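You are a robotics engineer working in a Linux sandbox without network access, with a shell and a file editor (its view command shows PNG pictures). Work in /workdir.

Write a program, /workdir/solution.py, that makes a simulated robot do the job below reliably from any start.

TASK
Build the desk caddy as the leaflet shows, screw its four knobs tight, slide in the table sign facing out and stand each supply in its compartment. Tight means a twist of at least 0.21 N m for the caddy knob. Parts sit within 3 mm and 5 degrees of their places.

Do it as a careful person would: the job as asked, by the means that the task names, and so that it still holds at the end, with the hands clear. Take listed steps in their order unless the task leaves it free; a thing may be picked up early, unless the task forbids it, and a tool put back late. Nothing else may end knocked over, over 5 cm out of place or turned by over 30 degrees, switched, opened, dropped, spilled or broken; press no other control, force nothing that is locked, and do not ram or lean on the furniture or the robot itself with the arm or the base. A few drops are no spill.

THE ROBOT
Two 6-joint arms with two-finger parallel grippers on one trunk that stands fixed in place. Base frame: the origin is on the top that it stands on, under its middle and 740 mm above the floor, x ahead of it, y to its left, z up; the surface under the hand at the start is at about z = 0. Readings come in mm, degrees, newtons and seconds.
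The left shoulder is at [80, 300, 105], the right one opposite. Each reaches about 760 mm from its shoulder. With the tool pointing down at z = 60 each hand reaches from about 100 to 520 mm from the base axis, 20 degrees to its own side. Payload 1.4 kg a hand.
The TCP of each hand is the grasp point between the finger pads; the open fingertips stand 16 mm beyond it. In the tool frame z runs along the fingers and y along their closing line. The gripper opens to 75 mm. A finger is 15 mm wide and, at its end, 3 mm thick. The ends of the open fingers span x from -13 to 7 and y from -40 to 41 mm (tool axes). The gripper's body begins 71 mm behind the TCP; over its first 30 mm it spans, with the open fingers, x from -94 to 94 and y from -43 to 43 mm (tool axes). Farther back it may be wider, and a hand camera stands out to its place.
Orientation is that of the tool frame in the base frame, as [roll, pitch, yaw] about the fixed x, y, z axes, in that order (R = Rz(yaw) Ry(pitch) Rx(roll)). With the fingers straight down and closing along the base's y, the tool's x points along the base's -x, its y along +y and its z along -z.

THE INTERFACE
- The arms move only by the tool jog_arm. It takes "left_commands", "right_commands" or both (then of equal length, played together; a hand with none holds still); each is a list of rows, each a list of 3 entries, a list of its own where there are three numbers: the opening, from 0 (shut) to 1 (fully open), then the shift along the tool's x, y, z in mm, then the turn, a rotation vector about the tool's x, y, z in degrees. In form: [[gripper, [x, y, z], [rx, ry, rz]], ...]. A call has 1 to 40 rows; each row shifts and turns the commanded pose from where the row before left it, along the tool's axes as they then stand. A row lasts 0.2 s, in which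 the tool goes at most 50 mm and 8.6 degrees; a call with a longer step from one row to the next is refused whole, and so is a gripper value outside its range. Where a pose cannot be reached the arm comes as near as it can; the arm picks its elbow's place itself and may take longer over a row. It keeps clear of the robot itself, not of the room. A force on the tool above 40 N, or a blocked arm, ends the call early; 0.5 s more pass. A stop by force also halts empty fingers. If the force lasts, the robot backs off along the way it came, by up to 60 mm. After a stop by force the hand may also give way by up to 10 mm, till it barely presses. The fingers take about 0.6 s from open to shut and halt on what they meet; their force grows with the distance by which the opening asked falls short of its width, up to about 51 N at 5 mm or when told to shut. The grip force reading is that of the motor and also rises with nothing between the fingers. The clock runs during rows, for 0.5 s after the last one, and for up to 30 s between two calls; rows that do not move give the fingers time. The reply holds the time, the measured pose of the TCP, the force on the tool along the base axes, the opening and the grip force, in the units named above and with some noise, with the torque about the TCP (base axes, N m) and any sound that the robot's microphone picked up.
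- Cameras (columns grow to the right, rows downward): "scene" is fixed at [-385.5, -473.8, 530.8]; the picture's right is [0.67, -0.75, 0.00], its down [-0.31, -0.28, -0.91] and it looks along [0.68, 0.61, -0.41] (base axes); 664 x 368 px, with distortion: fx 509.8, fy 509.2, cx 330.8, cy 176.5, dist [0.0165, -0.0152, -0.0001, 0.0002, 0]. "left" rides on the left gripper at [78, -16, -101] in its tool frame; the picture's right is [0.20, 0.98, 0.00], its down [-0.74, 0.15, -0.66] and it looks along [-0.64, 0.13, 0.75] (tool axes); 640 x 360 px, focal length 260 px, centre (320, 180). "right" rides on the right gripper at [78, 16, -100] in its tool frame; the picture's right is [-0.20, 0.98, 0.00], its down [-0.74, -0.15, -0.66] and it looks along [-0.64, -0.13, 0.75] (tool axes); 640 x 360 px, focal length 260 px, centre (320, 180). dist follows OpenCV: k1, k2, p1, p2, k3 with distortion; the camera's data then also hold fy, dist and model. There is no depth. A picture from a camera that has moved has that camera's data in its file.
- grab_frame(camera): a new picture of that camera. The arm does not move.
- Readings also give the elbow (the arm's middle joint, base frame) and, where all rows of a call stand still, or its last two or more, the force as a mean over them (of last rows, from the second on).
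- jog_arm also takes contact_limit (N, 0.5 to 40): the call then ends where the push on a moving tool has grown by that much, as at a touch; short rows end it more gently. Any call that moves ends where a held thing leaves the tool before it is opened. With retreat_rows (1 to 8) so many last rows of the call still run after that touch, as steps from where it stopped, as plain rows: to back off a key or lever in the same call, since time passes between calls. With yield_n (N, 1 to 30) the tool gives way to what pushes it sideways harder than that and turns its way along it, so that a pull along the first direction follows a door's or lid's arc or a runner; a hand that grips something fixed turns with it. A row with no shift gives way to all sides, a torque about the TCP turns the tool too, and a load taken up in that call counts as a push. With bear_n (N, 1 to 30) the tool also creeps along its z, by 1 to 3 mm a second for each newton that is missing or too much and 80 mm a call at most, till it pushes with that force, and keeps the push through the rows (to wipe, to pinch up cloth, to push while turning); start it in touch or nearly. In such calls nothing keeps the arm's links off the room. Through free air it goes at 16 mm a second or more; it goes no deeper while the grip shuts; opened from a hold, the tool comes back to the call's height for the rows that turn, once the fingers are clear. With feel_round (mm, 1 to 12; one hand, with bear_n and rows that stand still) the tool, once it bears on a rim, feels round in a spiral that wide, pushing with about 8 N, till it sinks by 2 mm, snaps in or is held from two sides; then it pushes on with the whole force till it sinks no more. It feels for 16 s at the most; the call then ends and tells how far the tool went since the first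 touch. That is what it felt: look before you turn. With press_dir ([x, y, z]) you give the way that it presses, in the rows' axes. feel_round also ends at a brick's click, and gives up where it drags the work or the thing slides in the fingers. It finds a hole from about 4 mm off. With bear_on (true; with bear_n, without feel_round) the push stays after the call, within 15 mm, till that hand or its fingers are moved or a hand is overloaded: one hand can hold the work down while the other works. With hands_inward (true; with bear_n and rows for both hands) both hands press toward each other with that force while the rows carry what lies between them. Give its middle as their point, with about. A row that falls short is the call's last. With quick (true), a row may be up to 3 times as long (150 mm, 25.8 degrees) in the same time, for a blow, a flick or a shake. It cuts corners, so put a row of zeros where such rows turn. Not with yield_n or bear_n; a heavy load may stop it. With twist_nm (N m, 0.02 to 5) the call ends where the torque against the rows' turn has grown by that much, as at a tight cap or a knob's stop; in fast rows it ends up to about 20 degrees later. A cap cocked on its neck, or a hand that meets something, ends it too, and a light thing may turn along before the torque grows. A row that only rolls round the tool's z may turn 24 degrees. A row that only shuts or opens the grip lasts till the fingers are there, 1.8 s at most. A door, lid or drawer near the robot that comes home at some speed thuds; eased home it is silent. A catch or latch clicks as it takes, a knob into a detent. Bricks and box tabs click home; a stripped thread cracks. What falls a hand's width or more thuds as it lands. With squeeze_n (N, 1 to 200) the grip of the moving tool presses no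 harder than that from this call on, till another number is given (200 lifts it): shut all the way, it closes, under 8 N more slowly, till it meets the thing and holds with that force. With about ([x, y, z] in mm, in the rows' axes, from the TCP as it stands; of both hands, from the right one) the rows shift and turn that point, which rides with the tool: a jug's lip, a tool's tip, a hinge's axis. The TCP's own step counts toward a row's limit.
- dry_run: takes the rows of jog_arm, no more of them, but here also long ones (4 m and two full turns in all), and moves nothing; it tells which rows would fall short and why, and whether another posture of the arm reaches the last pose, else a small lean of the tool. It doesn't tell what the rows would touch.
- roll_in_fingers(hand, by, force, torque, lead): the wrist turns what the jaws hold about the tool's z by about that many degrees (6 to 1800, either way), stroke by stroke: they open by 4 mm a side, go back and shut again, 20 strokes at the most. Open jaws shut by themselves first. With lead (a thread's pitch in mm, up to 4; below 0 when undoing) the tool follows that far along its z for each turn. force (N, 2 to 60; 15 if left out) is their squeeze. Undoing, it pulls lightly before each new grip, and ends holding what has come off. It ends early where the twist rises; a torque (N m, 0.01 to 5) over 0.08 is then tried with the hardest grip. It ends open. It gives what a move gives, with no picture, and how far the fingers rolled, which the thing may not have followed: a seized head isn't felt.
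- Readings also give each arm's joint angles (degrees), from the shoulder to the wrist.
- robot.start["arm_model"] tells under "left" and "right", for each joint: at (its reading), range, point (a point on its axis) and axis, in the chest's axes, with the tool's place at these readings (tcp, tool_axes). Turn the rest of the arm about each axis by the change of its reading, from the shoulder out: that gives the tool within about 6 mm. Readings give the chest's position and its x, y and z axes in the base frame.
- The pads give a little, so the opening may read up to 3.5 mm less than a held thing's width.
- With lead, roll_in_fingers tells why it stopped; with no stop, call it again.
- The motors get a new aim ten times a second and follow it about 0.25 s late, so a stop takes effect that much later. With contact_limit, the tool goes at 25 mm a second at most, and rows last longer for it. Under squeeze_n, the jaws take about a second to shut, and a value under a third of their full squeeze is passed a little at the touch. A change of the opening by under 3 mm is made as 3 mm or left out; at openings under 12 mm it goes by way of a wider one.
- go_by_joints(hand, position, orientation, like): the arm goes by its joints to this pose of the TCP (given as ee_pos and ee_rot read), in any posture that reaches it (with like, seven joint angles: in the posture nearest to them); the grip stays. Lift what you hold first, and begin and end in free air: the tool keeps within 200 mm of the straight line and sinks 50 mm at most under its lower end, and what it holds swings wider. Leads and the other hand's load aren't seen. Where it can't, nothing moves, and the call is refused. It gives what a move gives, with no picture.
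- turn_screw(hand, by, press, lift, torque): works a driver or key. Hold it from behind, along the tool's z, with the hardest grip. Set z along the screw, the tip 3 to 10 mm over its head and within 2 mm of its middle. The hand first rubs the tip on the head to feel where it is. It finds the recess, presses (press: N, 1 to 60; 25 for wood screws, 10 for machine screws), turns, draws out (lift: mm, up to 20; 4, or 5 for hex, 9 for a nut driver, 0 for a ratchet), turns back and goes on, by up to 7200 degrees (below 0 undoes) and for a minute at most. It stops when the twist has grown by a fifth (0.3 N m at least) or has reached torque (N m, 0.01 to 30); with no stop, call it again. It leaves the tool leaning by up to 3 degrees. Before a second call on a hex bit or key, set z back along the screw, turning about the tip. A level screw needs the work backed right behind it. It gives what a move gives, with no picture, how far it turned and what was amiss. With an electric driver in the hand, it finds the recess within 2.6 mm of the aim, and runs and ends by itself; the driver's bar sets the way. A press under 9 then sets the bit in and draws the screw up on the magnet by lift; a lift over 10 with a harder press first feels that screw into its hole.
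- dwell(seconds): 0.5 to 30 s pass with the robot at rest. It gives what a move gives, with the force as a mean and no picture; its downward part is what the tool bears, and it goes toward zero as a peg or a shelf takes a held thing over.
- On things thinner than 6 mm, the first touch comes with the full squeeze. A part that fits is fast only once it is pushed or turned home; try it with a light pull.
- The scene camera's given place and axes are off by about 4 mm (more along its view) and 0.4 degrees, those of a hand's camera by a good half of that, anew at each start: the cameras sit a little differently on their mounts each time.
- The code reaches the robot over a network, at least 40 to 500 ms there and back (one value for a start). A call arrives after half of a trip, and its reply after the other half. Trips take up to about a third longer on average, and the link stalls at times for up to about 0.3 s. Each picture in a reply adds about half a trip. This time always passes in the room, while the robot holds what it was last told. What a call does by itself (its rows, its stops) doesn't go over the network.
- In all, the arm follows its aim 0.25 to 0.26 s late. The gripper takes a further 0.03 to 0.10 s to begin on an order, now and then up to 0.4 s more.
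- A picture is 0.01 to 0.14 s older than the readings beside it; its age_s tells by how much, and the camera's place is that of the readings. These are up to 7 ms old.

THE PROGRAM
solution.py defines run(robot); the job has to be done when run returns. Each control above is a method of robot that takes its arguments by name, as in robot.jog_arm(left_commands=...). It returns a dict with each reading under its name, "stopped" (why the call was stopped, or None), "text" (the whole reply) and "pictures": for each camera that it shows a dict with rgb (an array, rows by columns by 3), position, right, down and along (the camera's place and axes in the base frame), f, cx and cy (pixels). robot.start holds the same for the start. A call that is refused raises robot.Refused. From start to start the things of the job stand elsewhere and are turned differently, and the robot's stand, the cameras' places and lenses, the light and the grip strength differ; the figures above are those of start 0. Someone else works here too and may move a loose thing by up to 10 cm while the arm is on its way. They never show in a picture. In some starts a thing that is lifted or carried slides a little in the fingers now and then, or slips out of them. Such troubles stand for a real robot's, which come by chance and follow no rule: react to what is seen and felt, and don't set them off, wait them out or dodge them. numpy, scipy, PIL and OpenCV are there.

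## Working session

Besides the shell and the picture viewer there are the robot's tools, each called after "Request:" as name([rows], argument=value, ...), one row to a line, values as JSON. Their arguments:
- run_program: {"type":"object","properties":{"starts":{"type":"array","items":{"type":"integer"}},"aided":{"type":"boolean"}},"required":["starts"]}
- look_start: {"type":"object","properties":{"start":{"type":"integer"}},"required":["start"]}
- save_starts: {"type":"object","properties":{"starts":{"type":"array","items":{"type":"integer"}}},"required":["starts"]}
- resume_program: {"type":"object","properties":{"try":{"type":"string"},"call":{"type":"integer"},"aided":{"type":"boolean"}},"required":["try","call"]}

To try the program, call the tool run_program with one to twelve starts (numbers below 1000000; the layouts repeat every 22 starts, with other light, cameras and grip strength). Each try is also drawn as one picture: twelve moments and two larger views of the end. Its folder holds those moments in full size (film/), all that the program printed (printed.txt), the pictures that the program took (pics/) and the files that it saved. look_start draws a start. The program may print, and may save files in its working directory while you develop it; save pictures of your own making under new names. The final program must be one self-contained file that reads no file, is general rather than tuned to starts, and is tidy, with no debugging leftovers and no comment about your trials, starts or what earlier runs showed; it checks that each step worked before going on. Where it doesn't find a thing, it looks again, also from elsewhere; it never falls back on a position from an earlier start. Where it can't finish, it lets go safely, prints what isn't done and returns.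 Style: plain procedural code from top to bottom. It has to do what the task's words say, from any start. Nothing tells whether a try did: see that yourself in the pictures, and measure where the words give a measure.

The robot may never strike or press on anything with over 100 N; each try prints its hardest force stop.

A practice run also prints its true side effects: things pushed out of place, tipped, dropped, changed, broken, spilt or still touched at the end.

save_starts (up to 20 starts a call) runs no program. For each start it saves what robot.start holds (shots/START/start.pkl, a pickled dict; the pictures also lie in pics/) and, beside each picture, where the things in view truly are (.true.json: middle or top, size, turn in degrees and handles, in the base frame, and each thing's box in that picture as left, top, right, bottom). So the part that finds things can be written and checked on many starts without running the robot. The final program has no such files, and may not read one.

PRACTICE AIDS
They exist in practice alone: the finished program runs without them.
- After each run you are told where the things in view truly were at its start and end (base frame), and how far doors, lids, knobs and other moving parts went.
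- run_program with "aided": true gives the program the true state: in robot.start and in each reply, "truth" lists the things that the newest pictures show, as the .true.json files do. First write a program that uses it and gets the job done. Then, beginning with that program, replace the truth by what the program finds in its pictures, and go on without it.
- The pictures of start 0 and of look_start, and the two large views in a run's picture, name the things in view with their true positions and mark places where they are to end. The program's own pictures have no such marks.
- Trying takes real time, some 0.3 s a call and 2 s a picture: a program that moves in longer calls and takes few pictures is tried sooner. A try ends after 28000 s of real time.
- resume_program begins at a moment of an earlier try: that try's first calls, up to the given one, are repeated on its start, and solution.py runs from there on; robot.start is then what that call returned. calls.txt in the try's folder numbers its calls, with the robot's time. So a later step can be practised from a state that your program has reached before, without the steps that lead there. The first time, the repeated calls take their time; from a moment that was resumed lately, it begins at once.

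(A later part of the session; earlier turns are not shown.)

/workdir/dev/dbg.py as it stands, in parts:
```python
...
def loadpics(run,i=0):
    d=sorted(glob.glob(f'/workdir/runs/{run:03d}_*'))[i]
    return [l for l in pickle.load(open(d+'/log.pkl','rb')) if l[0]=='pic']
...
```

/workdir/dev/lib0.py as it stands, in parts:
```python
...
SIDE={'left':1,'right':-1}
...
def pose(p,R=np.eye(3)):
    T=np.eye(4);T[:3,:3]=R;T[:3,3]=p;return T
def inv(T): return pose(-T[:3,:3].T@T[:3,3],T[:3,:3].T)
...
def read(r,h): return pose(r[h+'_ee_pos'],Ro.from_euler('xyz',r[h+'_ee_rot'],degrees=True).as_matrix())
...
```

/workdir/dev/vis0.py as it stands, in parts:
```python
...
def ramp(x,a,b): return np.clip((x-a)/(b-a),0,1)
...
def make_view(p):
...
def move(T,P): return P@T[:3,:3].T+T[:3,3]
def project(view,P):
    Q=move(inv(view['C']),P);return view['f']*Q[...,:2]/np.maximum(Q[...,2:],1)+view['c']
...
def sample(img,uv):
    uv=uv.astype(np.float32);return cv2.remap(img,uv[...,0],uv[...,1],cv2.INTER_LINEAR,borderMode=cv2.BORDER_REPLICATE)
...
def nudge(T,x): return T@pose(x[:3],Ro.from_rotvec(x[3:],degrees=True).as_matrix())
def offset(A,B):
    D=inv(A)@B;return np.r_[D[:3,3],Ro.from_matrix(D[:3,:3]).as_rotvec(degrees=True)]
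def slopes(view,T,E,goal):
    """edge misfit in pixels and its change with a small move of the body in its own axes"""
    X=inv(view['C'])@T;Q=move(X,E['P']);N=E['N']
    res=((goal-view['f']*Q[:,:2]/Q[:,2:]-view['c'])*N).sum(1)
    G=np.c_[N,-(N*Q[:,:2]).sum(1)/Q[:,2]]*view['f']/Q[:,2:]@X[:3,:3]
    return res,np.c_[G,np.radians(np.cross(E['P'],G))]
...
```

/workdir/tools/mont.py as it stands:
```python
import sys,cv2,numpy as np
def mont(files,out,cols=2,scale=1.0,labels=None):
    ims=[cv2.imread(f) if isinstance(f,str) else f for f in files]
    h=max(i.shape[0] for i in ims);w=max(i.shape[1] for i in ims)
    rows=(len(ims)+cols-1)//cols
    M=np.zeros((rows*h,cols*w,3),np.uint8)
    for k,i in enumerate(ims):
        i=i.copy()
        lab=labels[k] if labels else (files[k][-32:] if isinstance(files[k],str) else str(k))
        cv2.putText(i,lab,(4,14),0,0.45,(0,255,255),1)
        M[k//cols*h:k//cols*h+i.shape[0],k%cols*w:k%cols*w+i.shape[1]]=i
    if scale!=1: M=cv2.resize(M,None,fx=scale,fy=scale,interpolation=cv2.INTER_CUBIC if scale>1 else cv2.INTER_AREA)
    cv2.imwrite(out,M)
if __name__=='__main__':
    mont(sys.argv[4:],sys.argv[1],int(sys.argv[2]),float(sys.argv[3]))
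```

```bash
cd /workdir && cat dev/vis0.py && cat dev/models0.py && cat dev/dbg.py
```

```text
# ---- colours
TABLE,WOOD,BROWN,RED,YELLOW,GREEN,BLUE,TEAL,WHITE,ORANGE,PURPLE,BLACK,STEEL=range(13)
def ramp(x,a,b): return np.clip((x-a)/(b-a),0,1)
def band(x,a,b,c,d): return np.minimum(ramp(x,a,b),ramp(x,d,c))
def make_view(p):
    rgb=p['rgb'].astype(np.float32)
    L=np.log(cv2.GaussianBlur(rgb,(0,0),0.8)+6)
    a,b=L[...,0]-L[...,1],L[...,2]-L[...,1];v=L.max(2)
    t=(a<-0.06)&(a>-0.26)&(b<0.0)&(b>-0.24)&(L[...,1]>4.3)
    if t.mean()>0.03:
        a=a-np.median(a[t])-0.13;b=b-np.median(b[t])-0.11;v=v-np.median(v[t])
    else: v=v-4.95
    M=np.zeros((13,)+a.shape,np.float32)
    M[TABLE]=band(a,-0.3,-0.22,-0.08,-0.03)*band(b,-0.36,-0.26,-0.03,0.05)*ramp(v,-1.1,-0.8)
    M[WOOD]=band(a,0.0,0.07,0.22,0.32)*band(b,-0.75,-0.55,-0.2,-0.12)*ramp(v,-1.0,-0.7)
    M[BROWN]=band(a,0.1,0.22,0.5,0.62)*band(b,-0.95,-0.8,-0.24,-0.15)
    M[RED]=ramp(a,0.45,0.65)*ramp(b+0.6*a,-0.1,0.15)
    M[YELLOW]=band(a,-0.1,0.0,0.32,0.42)*ramp(b,-0.62,-0.85)
    M[GREEN]=ramp(a,-0.25,-0.42)*ramp(b,-0.25,-0.42)
    M[BLUE]=ramp(b,0.15,0.35)*ramp(a,0.02,-0.1)
    M[TEAL]=ramp(a,-0.28,-0.42)*band(b,-0.28,-0.18,0.1,0.2)
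    M[WHITE]=band(a,-0.08,-0.04,0.05,0.09)*band(b,-0.2,-0.14,0.06,0.12)*ramp(v,-0.6,-0.35)
    M[ORANGE]=ramp(a,0.4,0.52)*ramp(b+0.6*a,-0.15,-0.35)
    M[PURPLE]=ramp(a,0.08,0.2)*ramp(b,0.2,0.35)
    M[BLACK]=band(a,-0.16,-0.09,0.1,0.18)*band(b,-0.32,-0.22,0.12,0.2)*ramp(v,-0.45,-0.75)
    C=pose(p['position'],Ro.from_matrix(np.array([p['right'],p['down'],p['along']]).T).as_matrix())
    return dict(rgb=rgb,M=M,C=C,f=p['f'],c=np.array([p['cx'],p['cy']])-0.5)
def move(T,P): return P@T[:3,:3].T+T[:3,3]
def project(view,P):
    Q=move(inv(view['C']),P);return view['f']*Q[...,:2]/np.maximum(Q[...,2:],1)+view['c']
def rays(view,uv):
    d=np.concatenate([(uv-view['c'])/view['f'],np.ones(uv.shape[:-1]+(1,))],-1)
    return d@view['C'][:3,:3].T
def on_plane(view,uv,z):
    d=rays(view,np.asarray(uv,float));o=view['C'][:3,3];return o+d*((z-o[2])/d[...,2:])
def sample(img,uv):
    uv=uv.astype(np.float32);return cv2.remap(img,uv[...,0],uv[...,1],cv2.INTER_LINEAR,borderMode=cv2.BORDER_REPLICATE)
# ---- models
def make_model(boxes,cyls=(),step=3.0):
    """boxes: (x0,x1,y0,y1,z0,z1,colour); cyls: (x,y,r,z0,z1,colour)"""
    B=np.array(boxes,float).reshape(-1,7);Y=np.array(cyls,float).reshape(-1,6)
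    lo=np.minimum(B[:,0:6:2],B[:,1:6:2]);hi=np.maximum(B[:,0:6:2],B[:,1:6:2])
    P,D,K=[np.zeros((0,3))],[np.zeros((0,3))],[np.zeros(0)]
    I=np.eye(3)
    for l,h,col in zip(lo,hi,B[:,6]):
        for i in range(3):
            j,k=(i+1)%3,(i+2)%3
            if h[i]-l[i]<2: continue
            n=max(2,int((h[i]-l[i])/step));t=l[i]+(np.arange(n)+0.5)/n*(h[i]-l[i])
            for u in (l[j],h[j]):
                for w in (l[k],h[k]):
                    p=t[:,None]*I[i]+u*I[j]+w*I[k]
                    q=p[:,None]+0.01*np.array([I[j]+I[k],I[j]-I[k],-I[j]+I[k],-I[j]-I[k]])
                    full=((q[:,:,None]>lo)&(q[:,:,None]<hi)).all(3).any(2).sum(1)
                    keep=(full==1)|((full==3)&((h-l).min()>0.5))
                    P.append(p[keep]);D.append(np.tile(I[i],(keep.sum(),1)));K.append(np.full(keep.sum(),col))
    for x,y,r,z0,z1,col in Y:
        n=max(12,int(2*np.pi*r/step));a=np.arange(n)*2*np.pi/n
        for z in ((z0,z1) if z1-z0>0.5 else (z1,)):
            P.append(np.c_[x+r*np.cos(a),y+r*np.sin(a),np.full(n,z)]);D.append(np.c_[-np.sin(a),np.cos(a),0*a]);K.append(np.full(n,col))
    return dict(lo=lo,hi=hi,col=np.r_[B[:,6],Y[:,5]].astype(int),cyls=Y,P=np.vstack(P),D=np.vstack(D),K=np.concatenate(K).astype(int),step=step)
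def outline(model,eye):
    P,D,K=[model['P']],[model['D']],[model['K']]
    for x,y,r,z0,z1,col in model['cyls']:
        e=eye[:2]-(x,y);d=np.hypot(*e)
        if d<1.2*r or z1-z0<2: continue
        n=max(2,int((z1-z0)/model['step']));z=z0+(np.arange(n)+0.5)/n*(z1-z0)
        for a in np.arctan2(e[1],e[0])+np.arccos(r/d)*np.array([1,-1]):
            P.append(np.c_[np.full(n,x+r*np.cos(a)),np.full(n,y+r*np.sin(a)),z]);D.append(np.tile([0,0,1.],(n,1)));K.append(np.full(n,int(col)))
    return np.vstack(P),np.vstack(D),np.concatenate(K)
def cast(bodies,eye,d):
    """nearest hit along each ray: ray parameter, body number, colour"""
    t=np.full(len(d),1e9);who=np.full(len(d),-1);col=np.full(len(d),-1)
    for n,b in enumerate(bodies):
        m=b['model'];o=move(inv(b['T']),eye);e=d@b['T'][:3,:3];e=np.where(np.abs(e)<1e-9,1e-9,e)
        t0=np.full((len(d),len(m['lo'])),-1e9);t1=-t0
        for i in range(3):
            u,w=np.outer(1/e[:,i],m['lo'][:,i]-o[i]),np.outer(1/e[:,i],m['hi'][:,i]-o[i])
            t0=np.maximum(t0,np.minimum(u,w));t1=np.minimum(t1,np.maximum(u,w))
        H=np.where((t0<t1)&(t0>0),t0,1e9)
        Y=m['cyls']
        if len(Y):
            c=Y[:,:2]-o[:2];A=(e[:,:2]**2).sum(1)[:,None];mid=e[:,:2]@c.T/A
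            h2=mid**2-((c**2).sum(1)-(Y[:,2]-0.03)**2)/A;h=np.sqrt(np.maximum(h2,0))
            u,w=np.outer(1/e[:,2],Y[:,3]-o[2]),np.outer(1/e[:,2],Y[:,4]-o[2])
            t0=np.maximum(mid-h,np.minimum(u,w));t1=np.minimum(mid+h,np.maximum(u,w))
            H=np.c_[H,np.where((h2>0)&(t0<t1)&(t0>0),t0,1e9)]
        k=H.argmin(1);h=H[np.arange(len(d)),k];near=h<t
        t[near]=h[near];who[near]=n;col[near]=m['col'][k[near]]
    return t,who,col
def edges(view,bodies,n):
    """visible edge points of body n: local points, directions and the colours on both sides"""
    b=bodies[n];eye=view['C'][:3,3]
    P,D,K=outline(b['model'],move(inv(b['T']),eye))
    W=move(b['T'],P);uv=project(view,W);h,w=view['M'].shape[1:]
    ok=(uv[:,0]>3)&(uv[:,0]<w-4)&(uv[:,1]>3)&(uv[:,1]<h-4)&((W-eye)@view['C'][:3,2]>20)
    ok[ok]=cast(bodies,eye,W[ok]-eye)[0]>0.997
    P,D,K,W,uv=P[ok],D[ok],K[ok],W[ok],uv[ok]
    t=project(view,W+D@b['T'][:3,:3].T*0.1)-uv;t/=np.linalg.norm(t,axis=1)[:,None]+1e-9
    N=np.c_[-t[:,1],t[:,0]]
    side=np.array([cast(bodies,eye,rays(view,uv+s*N))[2] for s in (-1.2,1.2)]).T
    return dict(P=P,N=N,K=K,side=side)
def match(view,T,E,reach,fine):
    """for each edge point the place along its normal where the picture shows that edge, and a weight"""
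    uv=project(view,move(T,E['P']));N=E['N'];n=len(uv)
    if n==0: return uv,np.zeros(0)
    if fine:
        s=np.arange(-reach-1.5,reach+1.51,0.5);line=uv[:,None]+s[None,:,None]*N[:,None]
        along=np.c_[N[:,1],-N[:,0]][:,None]
        prof=sum(sample(view['rgb'],line+k*along) for k in (-1,0,1))/3
        g=np.linalg.norm(prof[:,3:]-prof[:,:-3],axis=2);s=(s[3:]+s[:-3])/2
        peak=(g[:,1:-1]>=g[:,2:])&(g[:,1:-1]>g[:,:-2])
        k=np.where(peak,g[:,1:-1]*np.exp(-0.5*(s[1:-1]/(0.7*reach))**2),0).argmax(1)+1;i=np.arange(n)
        l,c,r=g[i,k-1],g[i,k],g[i,k+1]
        at=s[k]+0.25*(l-r)/np.minimum(l-2*c+r,-1e-6)
        w=peak[i,k-1]*ramp(c,6,30)
        for j,sg in ((0,-1),(1,1)):
            q=(uv+(at+sg*2.5)[:,None]*N)[:,None]
            w=w*np.where((sample(view['M'][BLACK],q)[:,0]>0.5)&(E['side']!=BLACK).all(1)&(E['side'][:,j]>=0),0,1)
        return uv+np.clip(at,-reach,reach)[:,None]*N,w
    s=np.arange(-reach-3,reach+3.01,1.0);line=uv[:,None]+s[None,:,None]*N[:,None]
    prof=np.zeros((n,len(s)));used=np.zeros(n);differ=E['side'][:,0]!=E['side'][:,1]
    for col in np.unique(E['side']):
        if col in (-1,STEEL): continue
        for j,sg in ((0,1),(1,-1)):
            m=differ&(E['side'][:,j]==col)
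            if m.any(): prof[m]+=sg*sample(view['M'][col],line[m]);used[m]+=1
    g=(prof[:,:-5]+prof[:,1:-4]+prof[:,2:-3]-prof[:,3:-2]-prof[:,4:-1]-prof[:,5:])/3/np.maximum(used,1)[:,None];s=(s[5:]+s[:-5])/2
    k=(g*np.exp(-0.5*(s/(1.3*reach))**2)).argmax(1)
    return uv+s[k][:,None]*N,ramp(g[np.arange(n),k],0.35,0.7)
def nudge(T,x): return T@pose(x[:3],Ro.from_rotvec(x[3:],degrees=True).as_matrix())
def offset(A,B):
    D=inv(A)@B;return np.r_[D[:3,3],Ro.from_matrix(D[:3,:3]).as_rotvec(degrees=True)]
def slopes(view,T,E,goal):
    """edge misfit in pixels and its change with a small move of the body in its own axes"""
    X=inv(view['C'])@T;Q=move(X,E['P']);N=E['N']
    res=((goal-view['f']*Q[:,:2]/Q[:,2:]-view['c'])*N).sum(1)
    G=np.c_[N,-(N*Q[:,:2]).sum(1)/Q[:,2]]*view['f']/Q[:,2:]@X[:3,:3]
    return res,np.c_[G,np.radians(np.cross(E['P'],G))]
def fit(view,bodies,n,sigma,stages=((24,0),(12,0),(6,0),(3,0),(2.5,1),(1.5,1),(1.5,1)),prior=None):
    b=bodies[n];T0=b['T'] if prior is None else prior;S=np.diag(1/np.array(sigma,float)**2)
    for reach,fine in stages:
        E=edges(view,bodies,n);goal,w0=match(view,b['T'],E,reach,fine)
        for cut in (2.0,1.0,0.6,0.6):
            res,J=slopes(view,b['T'],E,goal)
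            w=w0*np.maximum(0,1-(res/(cut*reach))**2)**2
            k=w/(0.4*reach)**2;H=J.T@(J*k[:,None])+S
            b['T']=nudge(b['T'],np.linalg.solve(H,J.T@(k*res)-S@offset(T0,b['T'])))
    return dict(E=E,goal=goal,w=w,res=res,H=H,rms=np.sqrt((w*res**2).sum()/(w.sum()+1e-9)),n=w.sum(),of=len(w))
def soft(view,col,blur):
    key=(col,blur)
    if key not in view: view[key]=cv2.GaussianBlur(view['M'][col],(0,0),blur)
    return view[key]
def search(view,bodies,n,moves,blur=3):
    """score of each of the given poses of body n by the colours on both sides of its edges"""
    E=edges(view,bodies,n);m=E['side'][:,0]!=E['side'][:,1]
    P,N,side=E['P'][m][::2],E['N'][m][::2],E['side'][m][::2]
    score=np.zeros(len(moves))
    if len(P)==0: return score
    uv=project(view,np.einsum('kij,nj->kni',moves[:,:3,:3],P)+moves[:,None,:3,3])
    for col in np.unique(side):
        if col==STEEL: continue
        img=soft(view,TABLE if col<0 else col,blur)
        for j,sg in ((0,-1),(1,1)):
            m=side[:,j]==col
            if m.any(): score+=(sample(img,uv[:,m]+sg*blur*N[m])-sample(img,uv[:,m]-sg*blur*N[m])).sum(1)
    return score/len(P)
def shifted(T,span,step,turns=(0,)):
    g=np.arange(-span,span+1e-6,step)
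    out=np.tile(np.array([T@pose([0,0,0],rz(a)) for a in turns])[:,None],(1,len(g)**2,1,1))
    out[...,0,3]+=np.repeat(g,len(g));out[...,1,3]+=np.tile(g,len(g))
    return out.reshape(-1,4,4)
def find(view,bodies,n,sigma,span=20,turns=(0,)):
    c=shifted(bodies[n]['T'],span,2.5,turns);bodies[n]['T']=c[search(view,bodies,n,c).argmax()]
    return fit(view,bodies,n,sigma,((8,0),(5,0),(3,0),(2.5,1),(1.5,1),(1.5,1)))
def turned(boxes):
    out=[]
    for x0,x1,y0,y1,z0,z1,c in boxes:
        for k in range(4):
            out.append((x0,x1,y0,y1,z0,z1,c));x0,x1,y0,y1=-y1,-y0,x0,x1
    return out
def mirrored(boxes): return boxes+[(-b[1],-b[0])+tuple(b[2:]) for b in boxes]
ZB,ZP,PI,PO,ST=10,7,41.5,66.5,54
BASE=make_model([(-70,70,-70,70,0,ZP,WOOD),(-70,70,-PI,PI,ZP,ZB,WOOD),(-PI,PI,-70,70,ZP,ZB,WOOD)]+turned([(-70,70,PO,70,ZP,ZB,WOOD)])
  +[(-36,36,-68.2,-58,ZB,ZB+.1,RED),(-36,36,58,68.2,ZB,ZB+.1,GREEN),(58,68.2,-36,36,ZB,ZB+.1,YELLOW),(-68.2,-58,-36,36,ZB,ZB+.1,BLUE)],
  [(x*ST,y*ST,2.7,ZP,72,STEEL) for x in (-1,1) for y in (-1,1)]+[(x*ST,y*ST,2.9,72,79.6,STEEL) for x in (-1,1) for y in (-1,1)])
GW,GD=3.2,6
POST=make_model([(-12,GD,-12,GD,0,66,BROWN),(-12,12,-12,-GW,0,66,BROWN),(-12,-GW,-12,12,0,66,BROWN),(GW,12,GW,12,0,66,BROWN)],[(0,0,3.6,66,66.1,STEEL)],2.0)
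def wall(c):
    b=[(-47.5,47.5,-2.5,2.5,0,62,c)]+mirrored([(2.6,5.6,2.5,6.5,0,62,c)])
    if c==RED: b+=mirrored([(24.6,27.6,-9,-2.5,10,60,c),(20.5,24.6,-9,-6.6,10,60,c)])+[(-27.6,27.6,-9,-2.5,7,10,c)]
    return make_model(b,step=2.5)
WALL={c:wall(c) for c in (RED,YELLOW,GREEN,BLUE)}
LOWER=make_model([(-51,51,-2,2,0,30,WHITE)]+mirrored([(2.6,51,-2,2,30,60,WHITE)]),step=2.5)
UPPER=make_model([(-51,51,-2,2,30,60,TEAL)]+mirrored([(2.6,51,-2,2,0,30,TEAL)]),step=2.5)
SIGN=make_model([(-24,24,-1.5,1.5,0,50,WOOD)],step=2.5)
def draw(view,bodies,s=2,fits=None,crop=None):
    im=np.clip(255*(view['rgb']/255)**0.8,0,255).astype(np.uint8)[...,::-1]
    im=cv2.resize(im,None,fx=s,fy=s,interpolation=cv2.INTER_CUBIC)
    for n,b in enumerate(bodies):
        E=edges(view,bodies,n);uv=(project(view,move(b['T'],E['P']))+0.5)*s-0.5
        for p,N in zip(uv,E['N']):
            t=np.array([N[1],-N[0]])*s*0.5
            cv2.line(im,tuple(np.round((p-t)*8).astype(int)),tuple(np.round((p+t)*8).astype(int)),(255,0,255),1,cv2.LINE_AA,3)
    im=im[::-1,::-1].copy()
    if crop: x,y,rx_,ry_=crop;im=im[max(0,int((y-ry_)*s)):int((y+ry_)*s),max(0,int((x-rx_)*s)):int((x+rx_)*s)].copy()
    return im
def classes(view):
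    pal=np.array([[120,160,120],[120,190,230],[30,70,140],[0,0,255],[0,255,255],[0,255,0],[255,0,0],[200,200,0],[255,255,255],[0,140,255],[255,0,160],[60,60,60],[0,0,0]],float)
    M=view['M'];return (pal[M.argmax(0)]*M.max(0)[...,None]).astype(np.uint8)[::-1,::-1].copy()
import sys,glob;sys.path.insert(0,'/workdir/tools')
from mont import mont
def loadpics(run,i=0):
    d=sorted(glob.glob(f'/workdir/runs/{run:03d}_*'))[i]
    return [l for l in pickle.load(open(d+'/log.pkl','rb')) if l[0]=='pic']
def refine(items,fixed=(),sym=(1,1,0),tie=True,minw=8):
    """items: (view,bodies,n). Solves for the corrections to each box coordinate, with all poses free."""
    rows=[];keys={}
    for it,(v,b,n) in enumerate(items):
        E=edges(v,b,n);goal,w=match(v,b[n]['T'],E,2.0,1);res,J=slopes(v,b[n]['T'],E,goal);m=b[n]['model']
        for p,r,j,ww,kk in zip(E['P'],res,J,w,E['K']):
            if ww<0.2: continue
            c={};cyl=None
            for y in m['cyls']:
                if abs(np.hypot(*(p[:2]-y[:2]))-y[2])<1e-6 and y[3]-1e-6<=p[2]<=y[4]+1e-6: cyl=y
            if cyl is not None:
                c[('r',cyl[2],cyl[4])]=j[:2]@(p[:2]-cyl[:2])/cyl[2]
                if p[2] in cyl[3:5]: c[('cz',p[2])]=j[2]
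                if abs(cyl[0])>0: c[('c',abs(cyl[0]))]=j[:2]@np.sign(cyl[:2])
            else:
                for a in range(3):
                    if np.isclose(p[a],np.r_[m['lo'][:,a],m['hi'][:,a]],atol=1e-9,rtol=0).any():
                        k=('xy' if tie and a<2 else 'xyz'[a],round(abs(p[a]) if sym[a] else p[a],2))
                        c[k]=c.get(k,0)+j[a]*(np.sign(p[a]) if sym[a] else 1)
            c={k:x for k,x in c.items() if k not in fixed}
            for k in c: keys.setdefault(k,len(keys))
            rows.append((it,r,j,ww,c))
    A=np.zeros((len(rows),6*len(items)+len(keys)));y=np.array([r[1] for r in rows]);w0=np.array([r[3] for r in rows]);w=w0.copy()
    for i,(it,r,j,ww,c) in enumerate(rows):
        A[i,6*it:6*it+6]=j
        for k,x in c.items(): A[i,6*len(items)+keys[k]]=x
    reg=np.diag(np.r_[np.tile([.01,.01,.01,.01,.01,.01],len(items)),np.ones(len(keys))*.3])
    for s in (1.5,1,.7,.5,.4,.4):
        H=A.T@(A*w[:,None])+reg;x=np.linalg.solve(H,A.T@(w*y));e=y-A@x;w=w0/(1+(e/s)**2)**2
    sd=np.sqrt(np.diag(np.linalg.inv(H)))
    print('rms',np.sqrt((w*e*e).sum()/w.sum()))
    print('; '.join(f"{' '.join(str(z) for z in k)} -> {k[1]+x[6*len(items)+i]:.2f}±{sd[6*len(items)+i]:.2f}" for k,i in sorted(keys.items(),key=str) if (w*(A[:,6*len(items)+i]!=0)).sum()>minw))
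```

```bash
cd /workdir && cat dev/g8.py && cat dev/e6.py && cat dev/g6.py && cat tools/show.py tools/crop.py tools/mont.py && ls runs v
```

```text
for f in ['lib0','vis0','models0','dbg']: exec(open(f'/workdir/dev/{f}.py').read())
from scipy.optimize import least_squares
from scipy.sparse import lil_matrix
L=loadpics(10)
MOUNT={'left':pose([78,-16,-101.3],Ro.from_matrix([[.2025,-.7386,-.6430],[.9793,.1527,.1330],[0,-.6566,.7542]]).as_matrix())}
Ms={h:[] for h in SIDE}
obs=[]
for l in L[:12]:
    if l[3][l[1]+'_gripper_width']>5: obs.append((l[1],l[3][l[1]+'_gripper_width'],make_view(l[2]),0 if l[1]=='left' else 1))
g=2
for s in list(range(24))+[30,44,52]:
    st=pickle.load(open(f'shots/{s}/start.pkl','rb'))
    for h in SIDE:
        v=make_view(st['pictures'][h]);Ms[h].append(inv(read(st,h))@v['C'])
        if s>0: obs.append((h,75,v,g));g+=1
for h in SIDE:
    MOUNT[h]=pose(np.mean([m[:3,3] for m in Ms[h]],0),Ro.from_matrix([m[:3,:3] for m in Ms[h]]).mean().as_matrix());print(h,MOUNT[h][:3,3],Ro.from_matrix(MOUNT[h][:3,:3]).as_rotvec(degrees=True))
# tip-out, knee-out, shoulder-out, tip-in, far tip, far knee, far top
V0=np.array([[6,3,15.5],[5.5,8,-10],[6,25,-52],[6,0,15.5],[1,0,15],[-6,0,9],[-45,0,-42.]])
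SEG=[(0,1,10),(1,2,14),(0,3,2),(4,5,3),(5,6,16)]
def pts(V,w):
    P=[];D=[]
    for s in (1,-1):
        for a,b,n in SEG:
            t=(np.arange(n)+.5)/n
            P.append((V[a]+t[:,None]*(V[b]-V[a]))*[1,s,1]+[0,s*w/2,0]);D.append(np.tile((V[b]-V[a])*[1,s,1]*(1 if a<4 else -1)*s*(-1 if (a,b)==(0,3) else 1),(n,1)))
    return np.vstack(P),np.vstack(D)
V=V0.copy();X=np.zeros((g,6))
for it,reach in enumerate((10,6,3,2,2,1.5)):
    data=[]
    for h,w,v,k in obs:
        v['C']=nudge(MOUNT[h],X[k]);P,D=pts(V,w);uv=project(v,P);t=project(v,P+.01*D)-uv;t/=np.linalg.norm(t,axis=1)[:,None];N=np.c_[-t[:,1],t[:,0]]
        E=dict(P=P,N=N,side=np.tile([-1,BLACK],(len(P),1)))
        goal,wt=match(v,np.eye(4),E,reach,it>2)
        if it==0:
            E['side']=E['side'][:,::-1];g2,w2=match(v,np.eye(4),E,reach,0)
            if k==0 and w==75: print(wt.sum(),w2.sum())
            if w2.sum()>wt.sum(): goal,wt=g2,w2;flip=True
            else: flip=False
        elif flip: E['side']=E['side'][:,::-1];goal,wt=match(v,np.eye(4),E,reach,it>2)
        if w<60: wt=wt*(P[:,1]*SIDE[h]>0)+wt*(P[:,1]*SIDE[h]<0)*(P[:,0]>4)
        data.append((goal,wt,N))
    def res(x):
        V=x[:21].reshape(7,3);X=x[21:].reshape(-1,6);out=[]
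        for (h,w,v,k),(goal,wt,N) in zip(obs,data):
            vv=dict(C=nudge(MOUNT[h],X[k]),f=v['f'],c=v['c']);out.append(((goal-project(vv,pts(V,w)[0]))*N).sum(1)*wt/(0.3*reach))
        return np.concatenate(out+[((V-V0)/np.where(V0==0,.01,3)).ravel(),(X/[2,2,2,.25,.25,.25]).ravel()])
    x=np.r_[V.ravel(),X.ravel()];n=len(res(x));S=lil_matrix((n,len(x)));S[:,:21]=1;m=len(data[0][1])
    for i,o in enumerate(obs): S[i*m:(i+1)*m,21+6*o[3]:27+6*o[3]]=1
    for j in range(len(x)): S[len(obs)*m+j,j]=1
    r=least_squares(res,x,jac_sparsity=S,loss='cauchy',max_nfev=12);V=r.x[:21].reshape(7,3);X=r.x[21:].reshape(-1,6)
    print(reach,np.median(np.abs(r.fun[:len(obs)*m]))*.3*reach)
print(V);print(X.mean(0),X.std(0));print(X[:4])
ims=[]
for i in (0,3,11,12):
    h,w,v,k=obs[i];v['C']=nudge(MOUNT[h],X[k]);im=cv2.resize((255*(v['rgb']/255)**.7).astype(np.uint8)[...,::-1],None,fx=3,fy=3,interpolation=cv2.INTER_CUBIC)
    for p in project(v,pts(V,w)[0]): cv2.circle(im,tuple(((p+.5)*3).astype(int)),2,(0,0,255),-1)
    ims.append(im[::-1,::-1][300:750,500:1400].copy())
mont(ims,'v/a.png',2)
def tr(r,n='caddy base'): return [(t['centre'],t['yaw'],t['tilt']) for t in r['truth'] if t['name']==n]
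def run(robot):
    d=Dev(robot)
    for h in SIDE:
        d.go(h,tool([380,300*SIDE[h],260],0,50))
        for g in (1,.75,.5,.3,.12,0):
            r=d.go(h,d.cmd[h],g,still=5);d.pic(h);print(g,r[h+'_gripper_width'],r[h+'_finger_force'])
    h='left'
    d.go(h,tool([270,215,140],0,0));d.go(h,tool([263,215,35],0,0))
    r=robot.jog_arm(left_commands=[[0,[0,0,0],[0,0,0]]]*10,bear_n=6);print(r['text'][:420],r['stopped']);print([k for k in r if k not in d.r])
    for k in range(2):
        r=robot.jog_arm(left_commands=[[0,[0,1.5,0],[0,0,0]]]*8,bear_n=6);print(r['left_ee_pos'],r['left_wrist_force'],r['stopped'],r['t'])
        print(tr(robot.grab_frame(camera='left')))
    r=robot.jog_arm(left_commands=[[0,[0,0,-25],[0,0,0]]]*4);print(r['left_ee_pos'],r['left_ee_rot'])
    d.cmd[h]=read(r,h)
    s=rz(87)@[54,54,0]+[263,215,0]
    d.go(h,tool([s[0],s[1],120],0,0),0.4);d.go(h,tool([s[0],s[1],45],0,0))
    r=d.go(h,d.cmd[h],0,still=5);print(r['left_gripper_width'],r['left_finger_force'],tr(robot.grab_frame(camera='left')))
    for k in range(1,4):
        r=d.go(h,tool([s[0],s[1]-8*k,45],0,0),still=3);print(r['left_ee_pos'],r['left_mean force'],tr(robot.grab_frame(camera='left')))
    for k in range(1,4):
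        r=d.go(h,tool([s[0],s[1]-24,45+8*k],0,0),still=3);print(r['left_ee_pos'],r['left_mean force'],tr(robot.grab_frame(camera='left')))
    d.go(h,tool([s[0],s[1]-24,45],0,0),mm=5)
    for k in range(1,5):
        d.go(h,tool([s[0],s[1]-24-10*k,45],0,0))
    d.go(h,d.cmd[h],.5,still=3);d.go(h,tool([s[0],s[1]-64,130],0,0));print(tr(robot.grab_frame(camera='left')))
    d.save()
for f in ['lib0','vis0','models0','dbg']: exec(open(f'/workdir/dev/{f}.py').read())
from scipy.optimize import least_squares
exec(open('dev/g5.py').read().split('D={}')[0].split('least_squares')[1])
D=pickle.load(open('dev/cal.pkl','rb'))
def fk2(h,q,l):
    s=SIDE[h]
    def ab(p,R): return pose(np.array(p)-R@p,R)
    y=300*s
    return ab([60,y,0],rz(-s*q[0]))@ab([80,y,105],ry(q[1]))@pose([0,0,l[0]])@ab([80,y,369],ry(q[2]-90))@pose([l[1],0,0])@ab([325,y,429],ry(q[3]-90))@ab([325,y,355],rx(s*(q[4]-90)))@ab([325,y,355],rz(s*q[5]))@pose([281,y,188.7],DOWN)
for (run,i,h),(T0,obs) in D.items():
    mt0=obs[0][1].copy();mt0[:3,3]=np.mean([o[1][:3,3] for o in obs],0)
    E=np.array([diff(fk(h,q),T0@inv(X)@inv(mt0)) for q,mt,X,H,dq in obs]);print(run,i,h,'tcp err',E.mean(0),E.std(0))
    for mode in ['cw','cwb','cwbf','cwbfs','cwbfl','cwbfg']:
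        def res(x,raw=False):
            out=[]
            for q,mt,X,H,dq in obs:
                e=x[:6].copy()
                if 'g' in mode: e[1:4]+=x[15:18]*grav(h,q)
                if 'b' in mode: e+=x[18:24]*dq
                if 's' in mode: e+=x[27:33]*(q-[0,10,90,80,90,0])/50
                C=pose(x[24:27]*('w' in mode))@fk2(h,q+e,x[33:35]*('l' in mode))@nudge(mt0 if 'f' in mode else mt,x[6:12])
                out.append(offset(nudge(T0,[x[12],x[13],0,0,0,x[14]]),C@X))
            out=np.array(out)
            if raw: return out
            return np.r_[(out/[.5,.5,.5,.2,.2,.15]).ravel(),x[:6]/3,x[6:9]/2,x[9:12]/.3,x[12:15]/.3,x[15:18]/1,x[18:24]/.2,x[24:27]/20,x[27:33]/1,x[33:35]/3]
        x=least_squares(res,np.zeros(35),loss='soft_l1').x
        print('  ',mode,'rms',res(x,1).std(0),*(['off',x[:6],'cam',x[6:9],'w',x[24:27]] if mode=='cwbf' else []),*(['g',x[15:18]] if 'g' in mode else []),*(['s',x[27:33]] if 's' in mode else []),*(['l',x[33:35]] if 'l' in mode else []))
import sys,cv2,glob,os,numpy as np
sys.path.insert(0,'/workdir/tools')
from mont import mont
# show.py out run cols scale idx...   idx = order of the program's own pictures (hand pictures are turned upright)
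out,run,cols,scale=sys.argv[1],sys.argv[2],int(sys.argv[3]),float(sys.argv[4])
if os.path.exists(f'/workdir/v/{out}.png'): os.remove(f'/workdir/v/{out}.png')
d=sorted(glob.glob(f'/workdir/runs/{int(run):03d}_*'))[0] if run.isdigit() else run
fs=sorted([f for f in glob.glob(f'{d}/pics/*.png') if '/000_' not in f],key=lambda f:int(f.split('/')[-1].split('_')[0]))
ims=[];labs=[]
for k in sys.argv[5:]:
    f=fs[int(k)]
    im=cv2.imread(f)
    if 'scene' not in f: im=im[::-1,::-1].copy()
    ims.append(im);labs.append(k+' '+f.split('/')[-1])
mont(ims,f'/workdir/v/{out}.png',cols,scale,labs)
import sys,cv2,glob,os,numpy as np
sys.path.insert(0,'/workdir/tools')
from mont import mont
# crop.py out run cols size  idx,cx,cy,half ...  (upright coordinates)
out,run,cols,size=sys.argv[1],sys.argv[2],int(sys.argv[3]),int(sys.argv[4])
if os.path.exists(f'/workdir/v/{out}.png'): os.remove(f'/workdir/v/{out}.png')
d=sorted(glob.glob(f'/workdir/runs/{int(run):03d}_*'))[0] if run.isdigit() else run
fs=sorted([f for f in glob.glob(f'{d}/pics/*.png') if '/000_' not in f],key=lambda f:int(f.split('/')[-1].split('_')[0]))
ims=[]
for a in sys.argv[5:]:
    k,x,y,r=map(int,a.split(','))
    im=cv2.imread(fs[k])
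    if 'scene' not in fs[k]: im=im[::-1,::-1].copy()
    s=size/2/r
    im=cv2.warpAffine(im,np.array([[s,0,size/2-s*x],[0,s,size/2-s*y]]),(size,size),flags=cv2.INTER_CUBIC)
    ims.append((255*(im/255.)**0.75).astype(np.uint8))
mont(ims,f'/workdir/v/{out}.png',cols,1,sys.argv[5:])
import sys,cv2,numpy as np
def mont(files,out,cols=2,scale=1.0,labels=None):
    ims=[cv2.imread(f) if isinstance(f,str) else f for f in files]
    h=max(i.shape[0] for i in ims);w=max(i.shape[1] for i in ims)
    rows=(len(ims)+cols-1)//cols
    M=np.zeros((rows*h,cols*w,3),np.uint8)
    for k,i in enumerate(ims):
        i=i.copy()
        lab=labels[k] if labels else (files[k][-32:] if isinstance(files[k],str) else str(k))
        cv2.putText(i,lab,(4,14),0,0.45,(0,255,255),1)
        M[k//cols*h:k//cols*h+i.shape[0],k%cols*w:k%cols*w+i.shape[1]]=i
    if scale!=1: M=cv2.resize(M,None,fx=scale,fy=scale,interpolation=cv2.INTER_CUBIC if scale>1 else cv2.INTER_AREA)
    cv2.imwrite(out,M)
if __name__=='__main__':
    mont(sys.argv[4:],sys.argv[1],int(sys.argv[2]),float(sys.argv[3]))
runs:
002_start1
004_start0
005_start0
006_start0
007_start0
008_start1
009_start13
009_start5
009_start6
010_start0

v:
a.png
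b.png
```

View /workdir/start0/pics/000_scene.png

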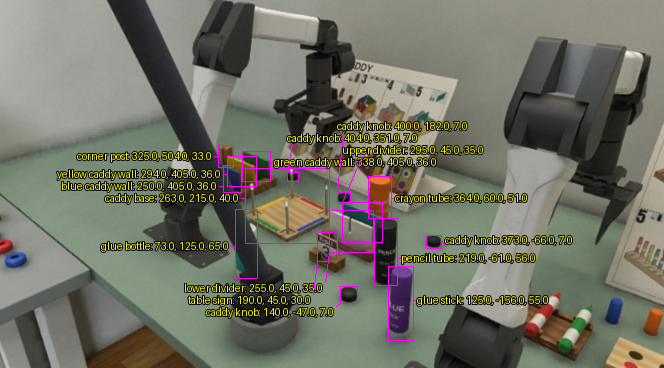

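View /workdir/start0/pics/000_left.png

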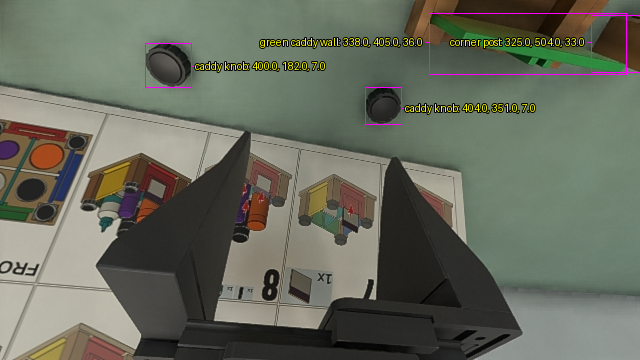

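```bash
cd /workdir && python3 tools/show.py a 10 2 1.3 0 3 6 9 && python3 - <<'E'
import glob,json
print(open(glob.glob('/workdir/runs/010_start0/calls.txt')[0]).read()[:900])
print(open(glob.glob('/workdir/shots/0/*scene*.true.json')[0]).read()[:700] if glob.glob('/workdir/shots/0/*scene*.true.json') else glob.glob('/workdir/shots/0/**',recursive=True))
E
```

```text
1 2.0 s jog_arm
2 3.9 s jog_arm
3 4.0 s grab_frame
4 6.2 s jog_arm
5 6.3 s grab_frame
6 8.4 s jog_arm
7 8.6 s grab_frame
8 10.7 s jog_arm
9 10.8 s grab_frame
10 12.9 s jog_arm
11 13.1 s grab_frame
12 15.2 s jog_arm
13 15.3 s grab_frame
14 17.7 s jog_arm
15 19.5 s jog_arm
16 19.6 s grab_frame
17 21.8 s jog_arm
18 21.9 s grab_frame
19 24.0 s jog_arm
20 24.1 s grab_frame
21 26.3 s jog_arm
22 26.4 s grab_frame
23 28.6 s jog_arm
24 28.7 s grab_frame
25 30.9 s jog_arm
26 31.0 s grab_frame
27 33.1 s jog_arm
28 34.4 s jog_arm
29 37.1 s jog_arm
30 39.3 s jog_arm
31 39.4 s grab_frame
32 41.8 s jog_arm
33 41.9 s grab_frame
34 43.5 s jog_arm
35 44.5 s jog_arm
36 45.6 s jog_arm
37 47.6 s jog_arm
38 47.8 s grab_frame
39 49.3 s jog_arm
40 49.5 s grab_frame
41 51.0 s jog_arm
42 51.2 s grab_frame
43 52.7 s jog_arm
44 52.8 s grab_frame
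45 54.4 s jog_arm
46 54.5 s grab_frame
47 56.0 s jog_arm
48 56.2 s gra
['/workdir/shots/0/', '/workdir/shots/0/start.pkl', '/workdir/shots/0/pics', '/workdir/shots/0/pics/000_scene.png', '/workdir/shots/0/pics/000_left.json', '/workdir/shots/0/pics/000_left.png', '/workdir/shots/0/pics/000_scene.json', '/workdir/shots/0/pics/000_scene.true.json', '/workdir/shots/0/pics/000_right.true.json', '/workdir/shots/0/pics/000_right.png', '/workdir/shots/0/pics/000_left.true.json', '/workdir/shots/0/pics/000_right.json']
```

View /workdir/v/a.png

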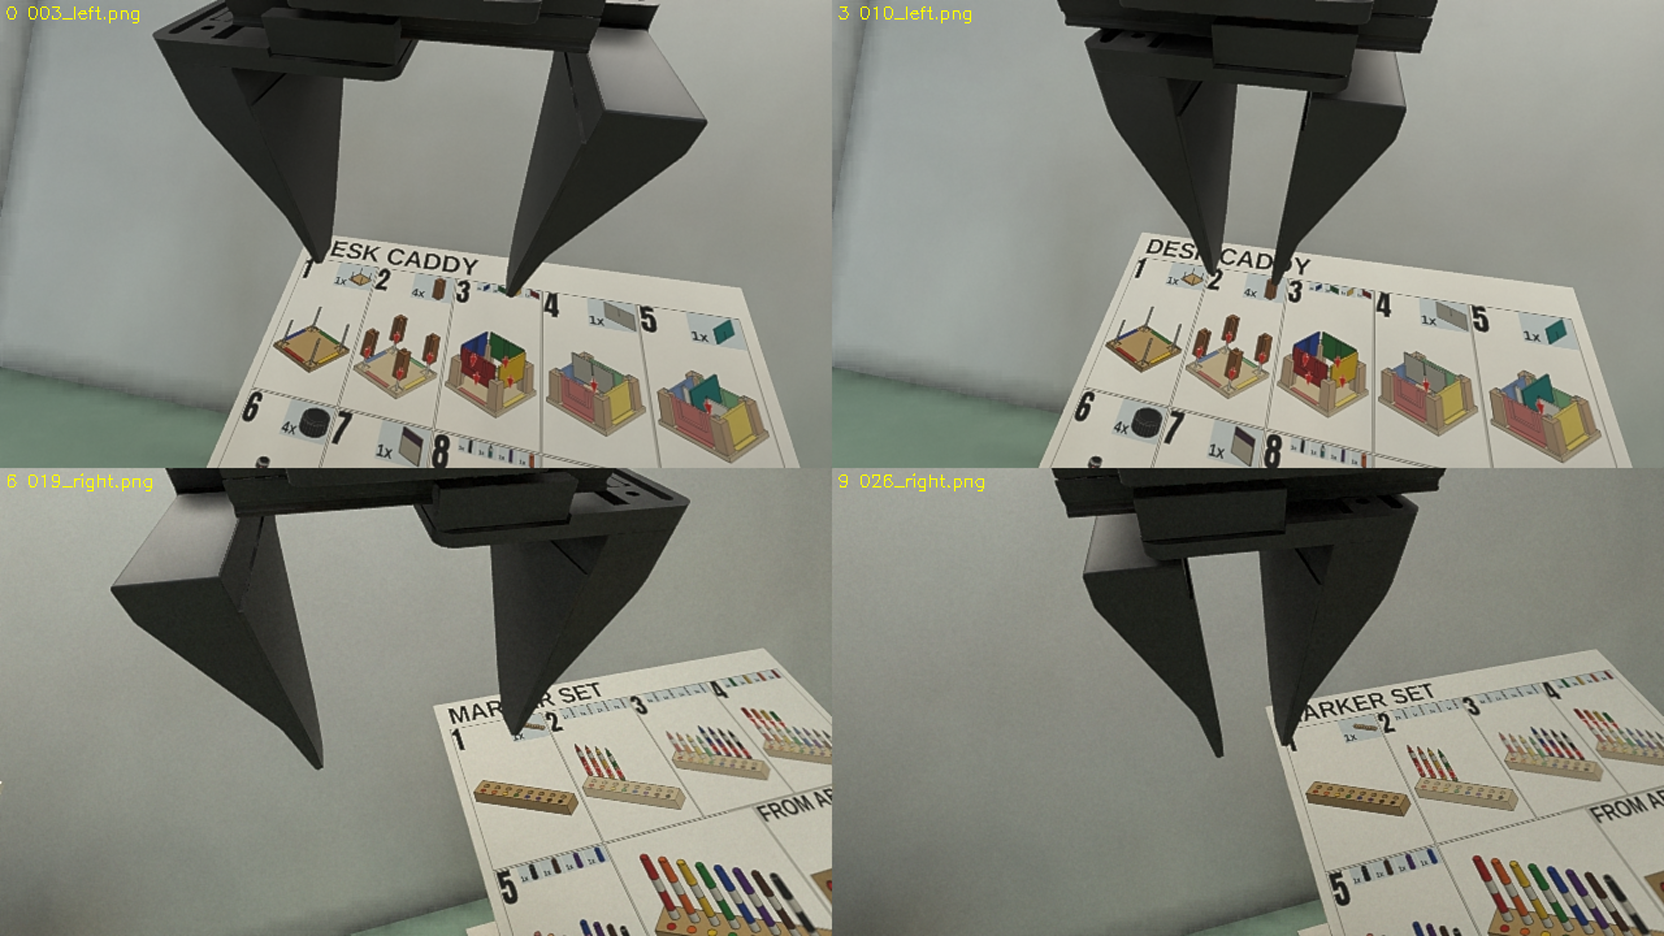

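```bash
cd /workdir && cat > dev/g9.py <<'E'
for f in ['lib0','vis0','models0','dbg']: exec(open(f'/workdir/dev/{f}.py').read())
L=loadpics(10)
MOUNT={'left':pose([78.32,-16.09,-101.32],Ro.from_rotvec([-34.36,-27.94,74.7],degrees=True).as_matrix()),'right':pose([78.15,16.2,-100.26],Ro.from_rotvec([-29.5,-36.24,96.82],degrees=True).as_matrix())}
obs=[]
for l in L[:12]:
    if l[3][l[1]+'_gripper_width']>20: obs.append((l[1],l[3][l[1]+'_gripper_width'],make_view(l[2]),0 if l[1]=='left' else 1))
g=2;given=[]
for s in list(range(24))+[30,44,52]:
    st=pickle.load(open(f'shots/{s}/start.pkl','rb'))
    for h in SIDE:
        v=make_view(st['pictures'][h]);v.pop('M')
        if s>0: obs.append((h,st[h+'_gripper_width'],v,g));g+=1;given.append(offset(MOUNT[h],inv(read(st,h))@v['C']))
print('given mount sd',np.std(given,0),'widths',set(o[1] for o in obs))
# tip-out, knee-out, shoulder-out, tip-in, far tip, far knee, far top
V0=np.array([[6,2.9,15],[6.2,7.2,-11],[6,24.3,-52.5],[5.3,0,15.1],[1.1,0,14.9],[-7,0,9.7],[-46,0,-41.]])
SEG=[(0,1,10,[0,1,0]),(1,2,14,[0,1,0]),(0,3,2,[0,0,1]),(5,6,16,[-1,0,0])]
def pts(V,w):
    P=[];D=[];O=[];Wt=[];S=[]
    for s in (1,-1):
        for a,b,n,o in SEG:
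            for t in (np.arange(n)+.5)/n:
                P.append((V[a]+t*(V[b]-V[a]))*[1,s,1]+[0,s*w/2,0]);D.append((V[b]-V[a])*[1,s,1]);O.append(np.array(o)*[1,s,1]);x=np.zeros(7);x[a]=1-t;x[b]=t;Wt.append(x);S.append([1,s,1])
    return map(np.array,(P,D,O,Wt,S))
V=V0.copy();X=np.zeros((g,6))
for it,reach in enumerate((14,10,6,3,2,2,1.5,1.5)):
    A=[];y=[];W=[]
    for h,w,v,k in obs:
        v['C']=MOUNT[h];T=nudge(np.eye(4),X[k]);P,D,O,Wt,S=pts(V,w);uv=project(v,move(T,P));t=project(v,move(T,P+.01*D))-uv;t/=np.linalg.norm(t,axis=1)[:,None];N=np.c_[-t[:,1],t[:,0]]
        N*=np.sign(((project(v,move(T,P+.1*O))-uv)*N).sum(1))[:,None]
        s=np.arange(-reach-1.5,reach+1.51,.5);gr=sample(v['rgb'].mean(2),uv[:,None]+s[None,:,None]*N[:,None]);d=gr[:,3:]-gr[:,:-3];s=(s[3:]+s[:-3])/2
        d=d*(gr[:,:-3]<85);j=d[:,1:-1].argmax(1)+1;i=np.arange(len(P));l,c,r=d[i,j-1],d[i,j],d[i,j+1]
        goal=uv+(s[j]+np.clip(.25*(l-r)/np.minimum(l-2*c+r,-1e-6),-.5,.5))[:,None]*N;wt=ramp(c,10,30)
        res,J=slopes(v,T,dict(P=P,N=N),goal)
        if w<50: wt=wt*((P[:,1]*SIDE[h]>0)|(P[:,0]>4))
        a=np.zeros((len(P),21+6*g));a[:,21+6*k:27+6*k]=J;a[:,:21]=(Wt[:,:,None]*(J[:,:3]*S)[:,None]).reshape(-1,21)
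        A.append(a);y.append(res);W.append(wt)
    A=np.vstack(A);y=np.concatenate(y);W=np.concatenate(W)
    sg=np.r_[np.where(V0==0,.01,3).ravel(),np.tile([2.5,2.5,2.5,.25,.25,.25],g)];x0=np.r_[(V-V0).ravel(),X.ravel()];w=W/(.3*reach)**2
    for c in (2,1,.6,.4):
        dx=np.linalg.solve(A.T@(A*w[:,None])+np.diag(sg**-2),A.T@(w*y)-x0/sg**2);e=y-A@dx;w=W*np.maximum(0,1-(e/(c*reach))**2)**2/(.3*reach)**2
    V+=dx[:21].reshape(7,3);X+=dx[21:].reshape(-1,6);print(reach,np.sqrt((w*e*e).sum()/w.sum()),(w>0).mean())
print(V);print(X[::2].mean(0),X[1::2].mean(0),X.std(0));print(X[:6]);print(np.corrcoef(np.array(given)[:,:3].T,X[2:,:3].T)[:3,3:])
ims=[]
for i in (0,3,11,12):
    h,w,v,k=obs[i];im=cv2.resize((255*(v['rgb']/255)**.7).astype(np.uint8)[...,::-1],None,fx=2,fy=2,interpolation=cv2.INTER_CUBIC)
    for p in project(v,move(nudge(np.eye(4),X[k]),next(pts(V,w)))): cv2.circle(im,tuple(((p+.5)*2).astype(int)),1,(0,0,255),-1)
    ims.append(im[::-1,::-1][150:500,300:1000].copy())
mont(ims,'v/a.png',2)
E
python3 dev/g9.py
```

```text
given mount sd [0.36 0.39 0.31 0.05 0.06 0.06] widths {38.0, 74.9, 75.0, 75.1, 23.0, 56.0}
14 0.6890508168311339 0.9204365079365079
10 0.516847762919517 0.9315476190476191
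6 0.4061375399108325 0.9317460317460318
3 0.26278707227714776 0.9013888888888889
2 0.18826189644357008 0.8448412698412698
2 0.18674153902624646 0.8484126984126984
1.5 0.14610282557257323 0.8128968253968254
1.5 0.14334594087442795 0.8140873015873016
[[  7.06   2.08  13.37]
 [  7.96   6.43 -14.79]
 [  9.02  21.45 -53.51]
 [  2.97  -0.    17.01]
 [  1.1    0.    14.9 ]
 [ -9.22  -0.01  10.79]
 [-44.91   0.02 -40.53]]
[-0.16  0.09 -0.36 -0.2  -0.02  0.14] [ 0.22  0.04  0.28  0.2   0.02 -0.18] [2.26 1.37 1.99 0.23 0.14 0.19]
[[-0.37  1.14 -1.78 -0.57 -0.34 -0.06]
 [ 2.23 -0.21 -2.34  0.28 -0.3   0.16]
 [ 1.61  1.85  0.49 -0.31  0.03  0.08]
 [-2.34  1.14  2.89  0.11 -0.05 -0.19]
 [ 3.5  -2.27 -3.83 -0.1   0.36  0.16]
 [ 0.89  0.5  -2.56  0.13  0.08 -0.08]]
[[-0.37 -0.16  0.02]
 [ 0.23  0.   -0.13]
 [ 0.23  0.09  0.11]]
```

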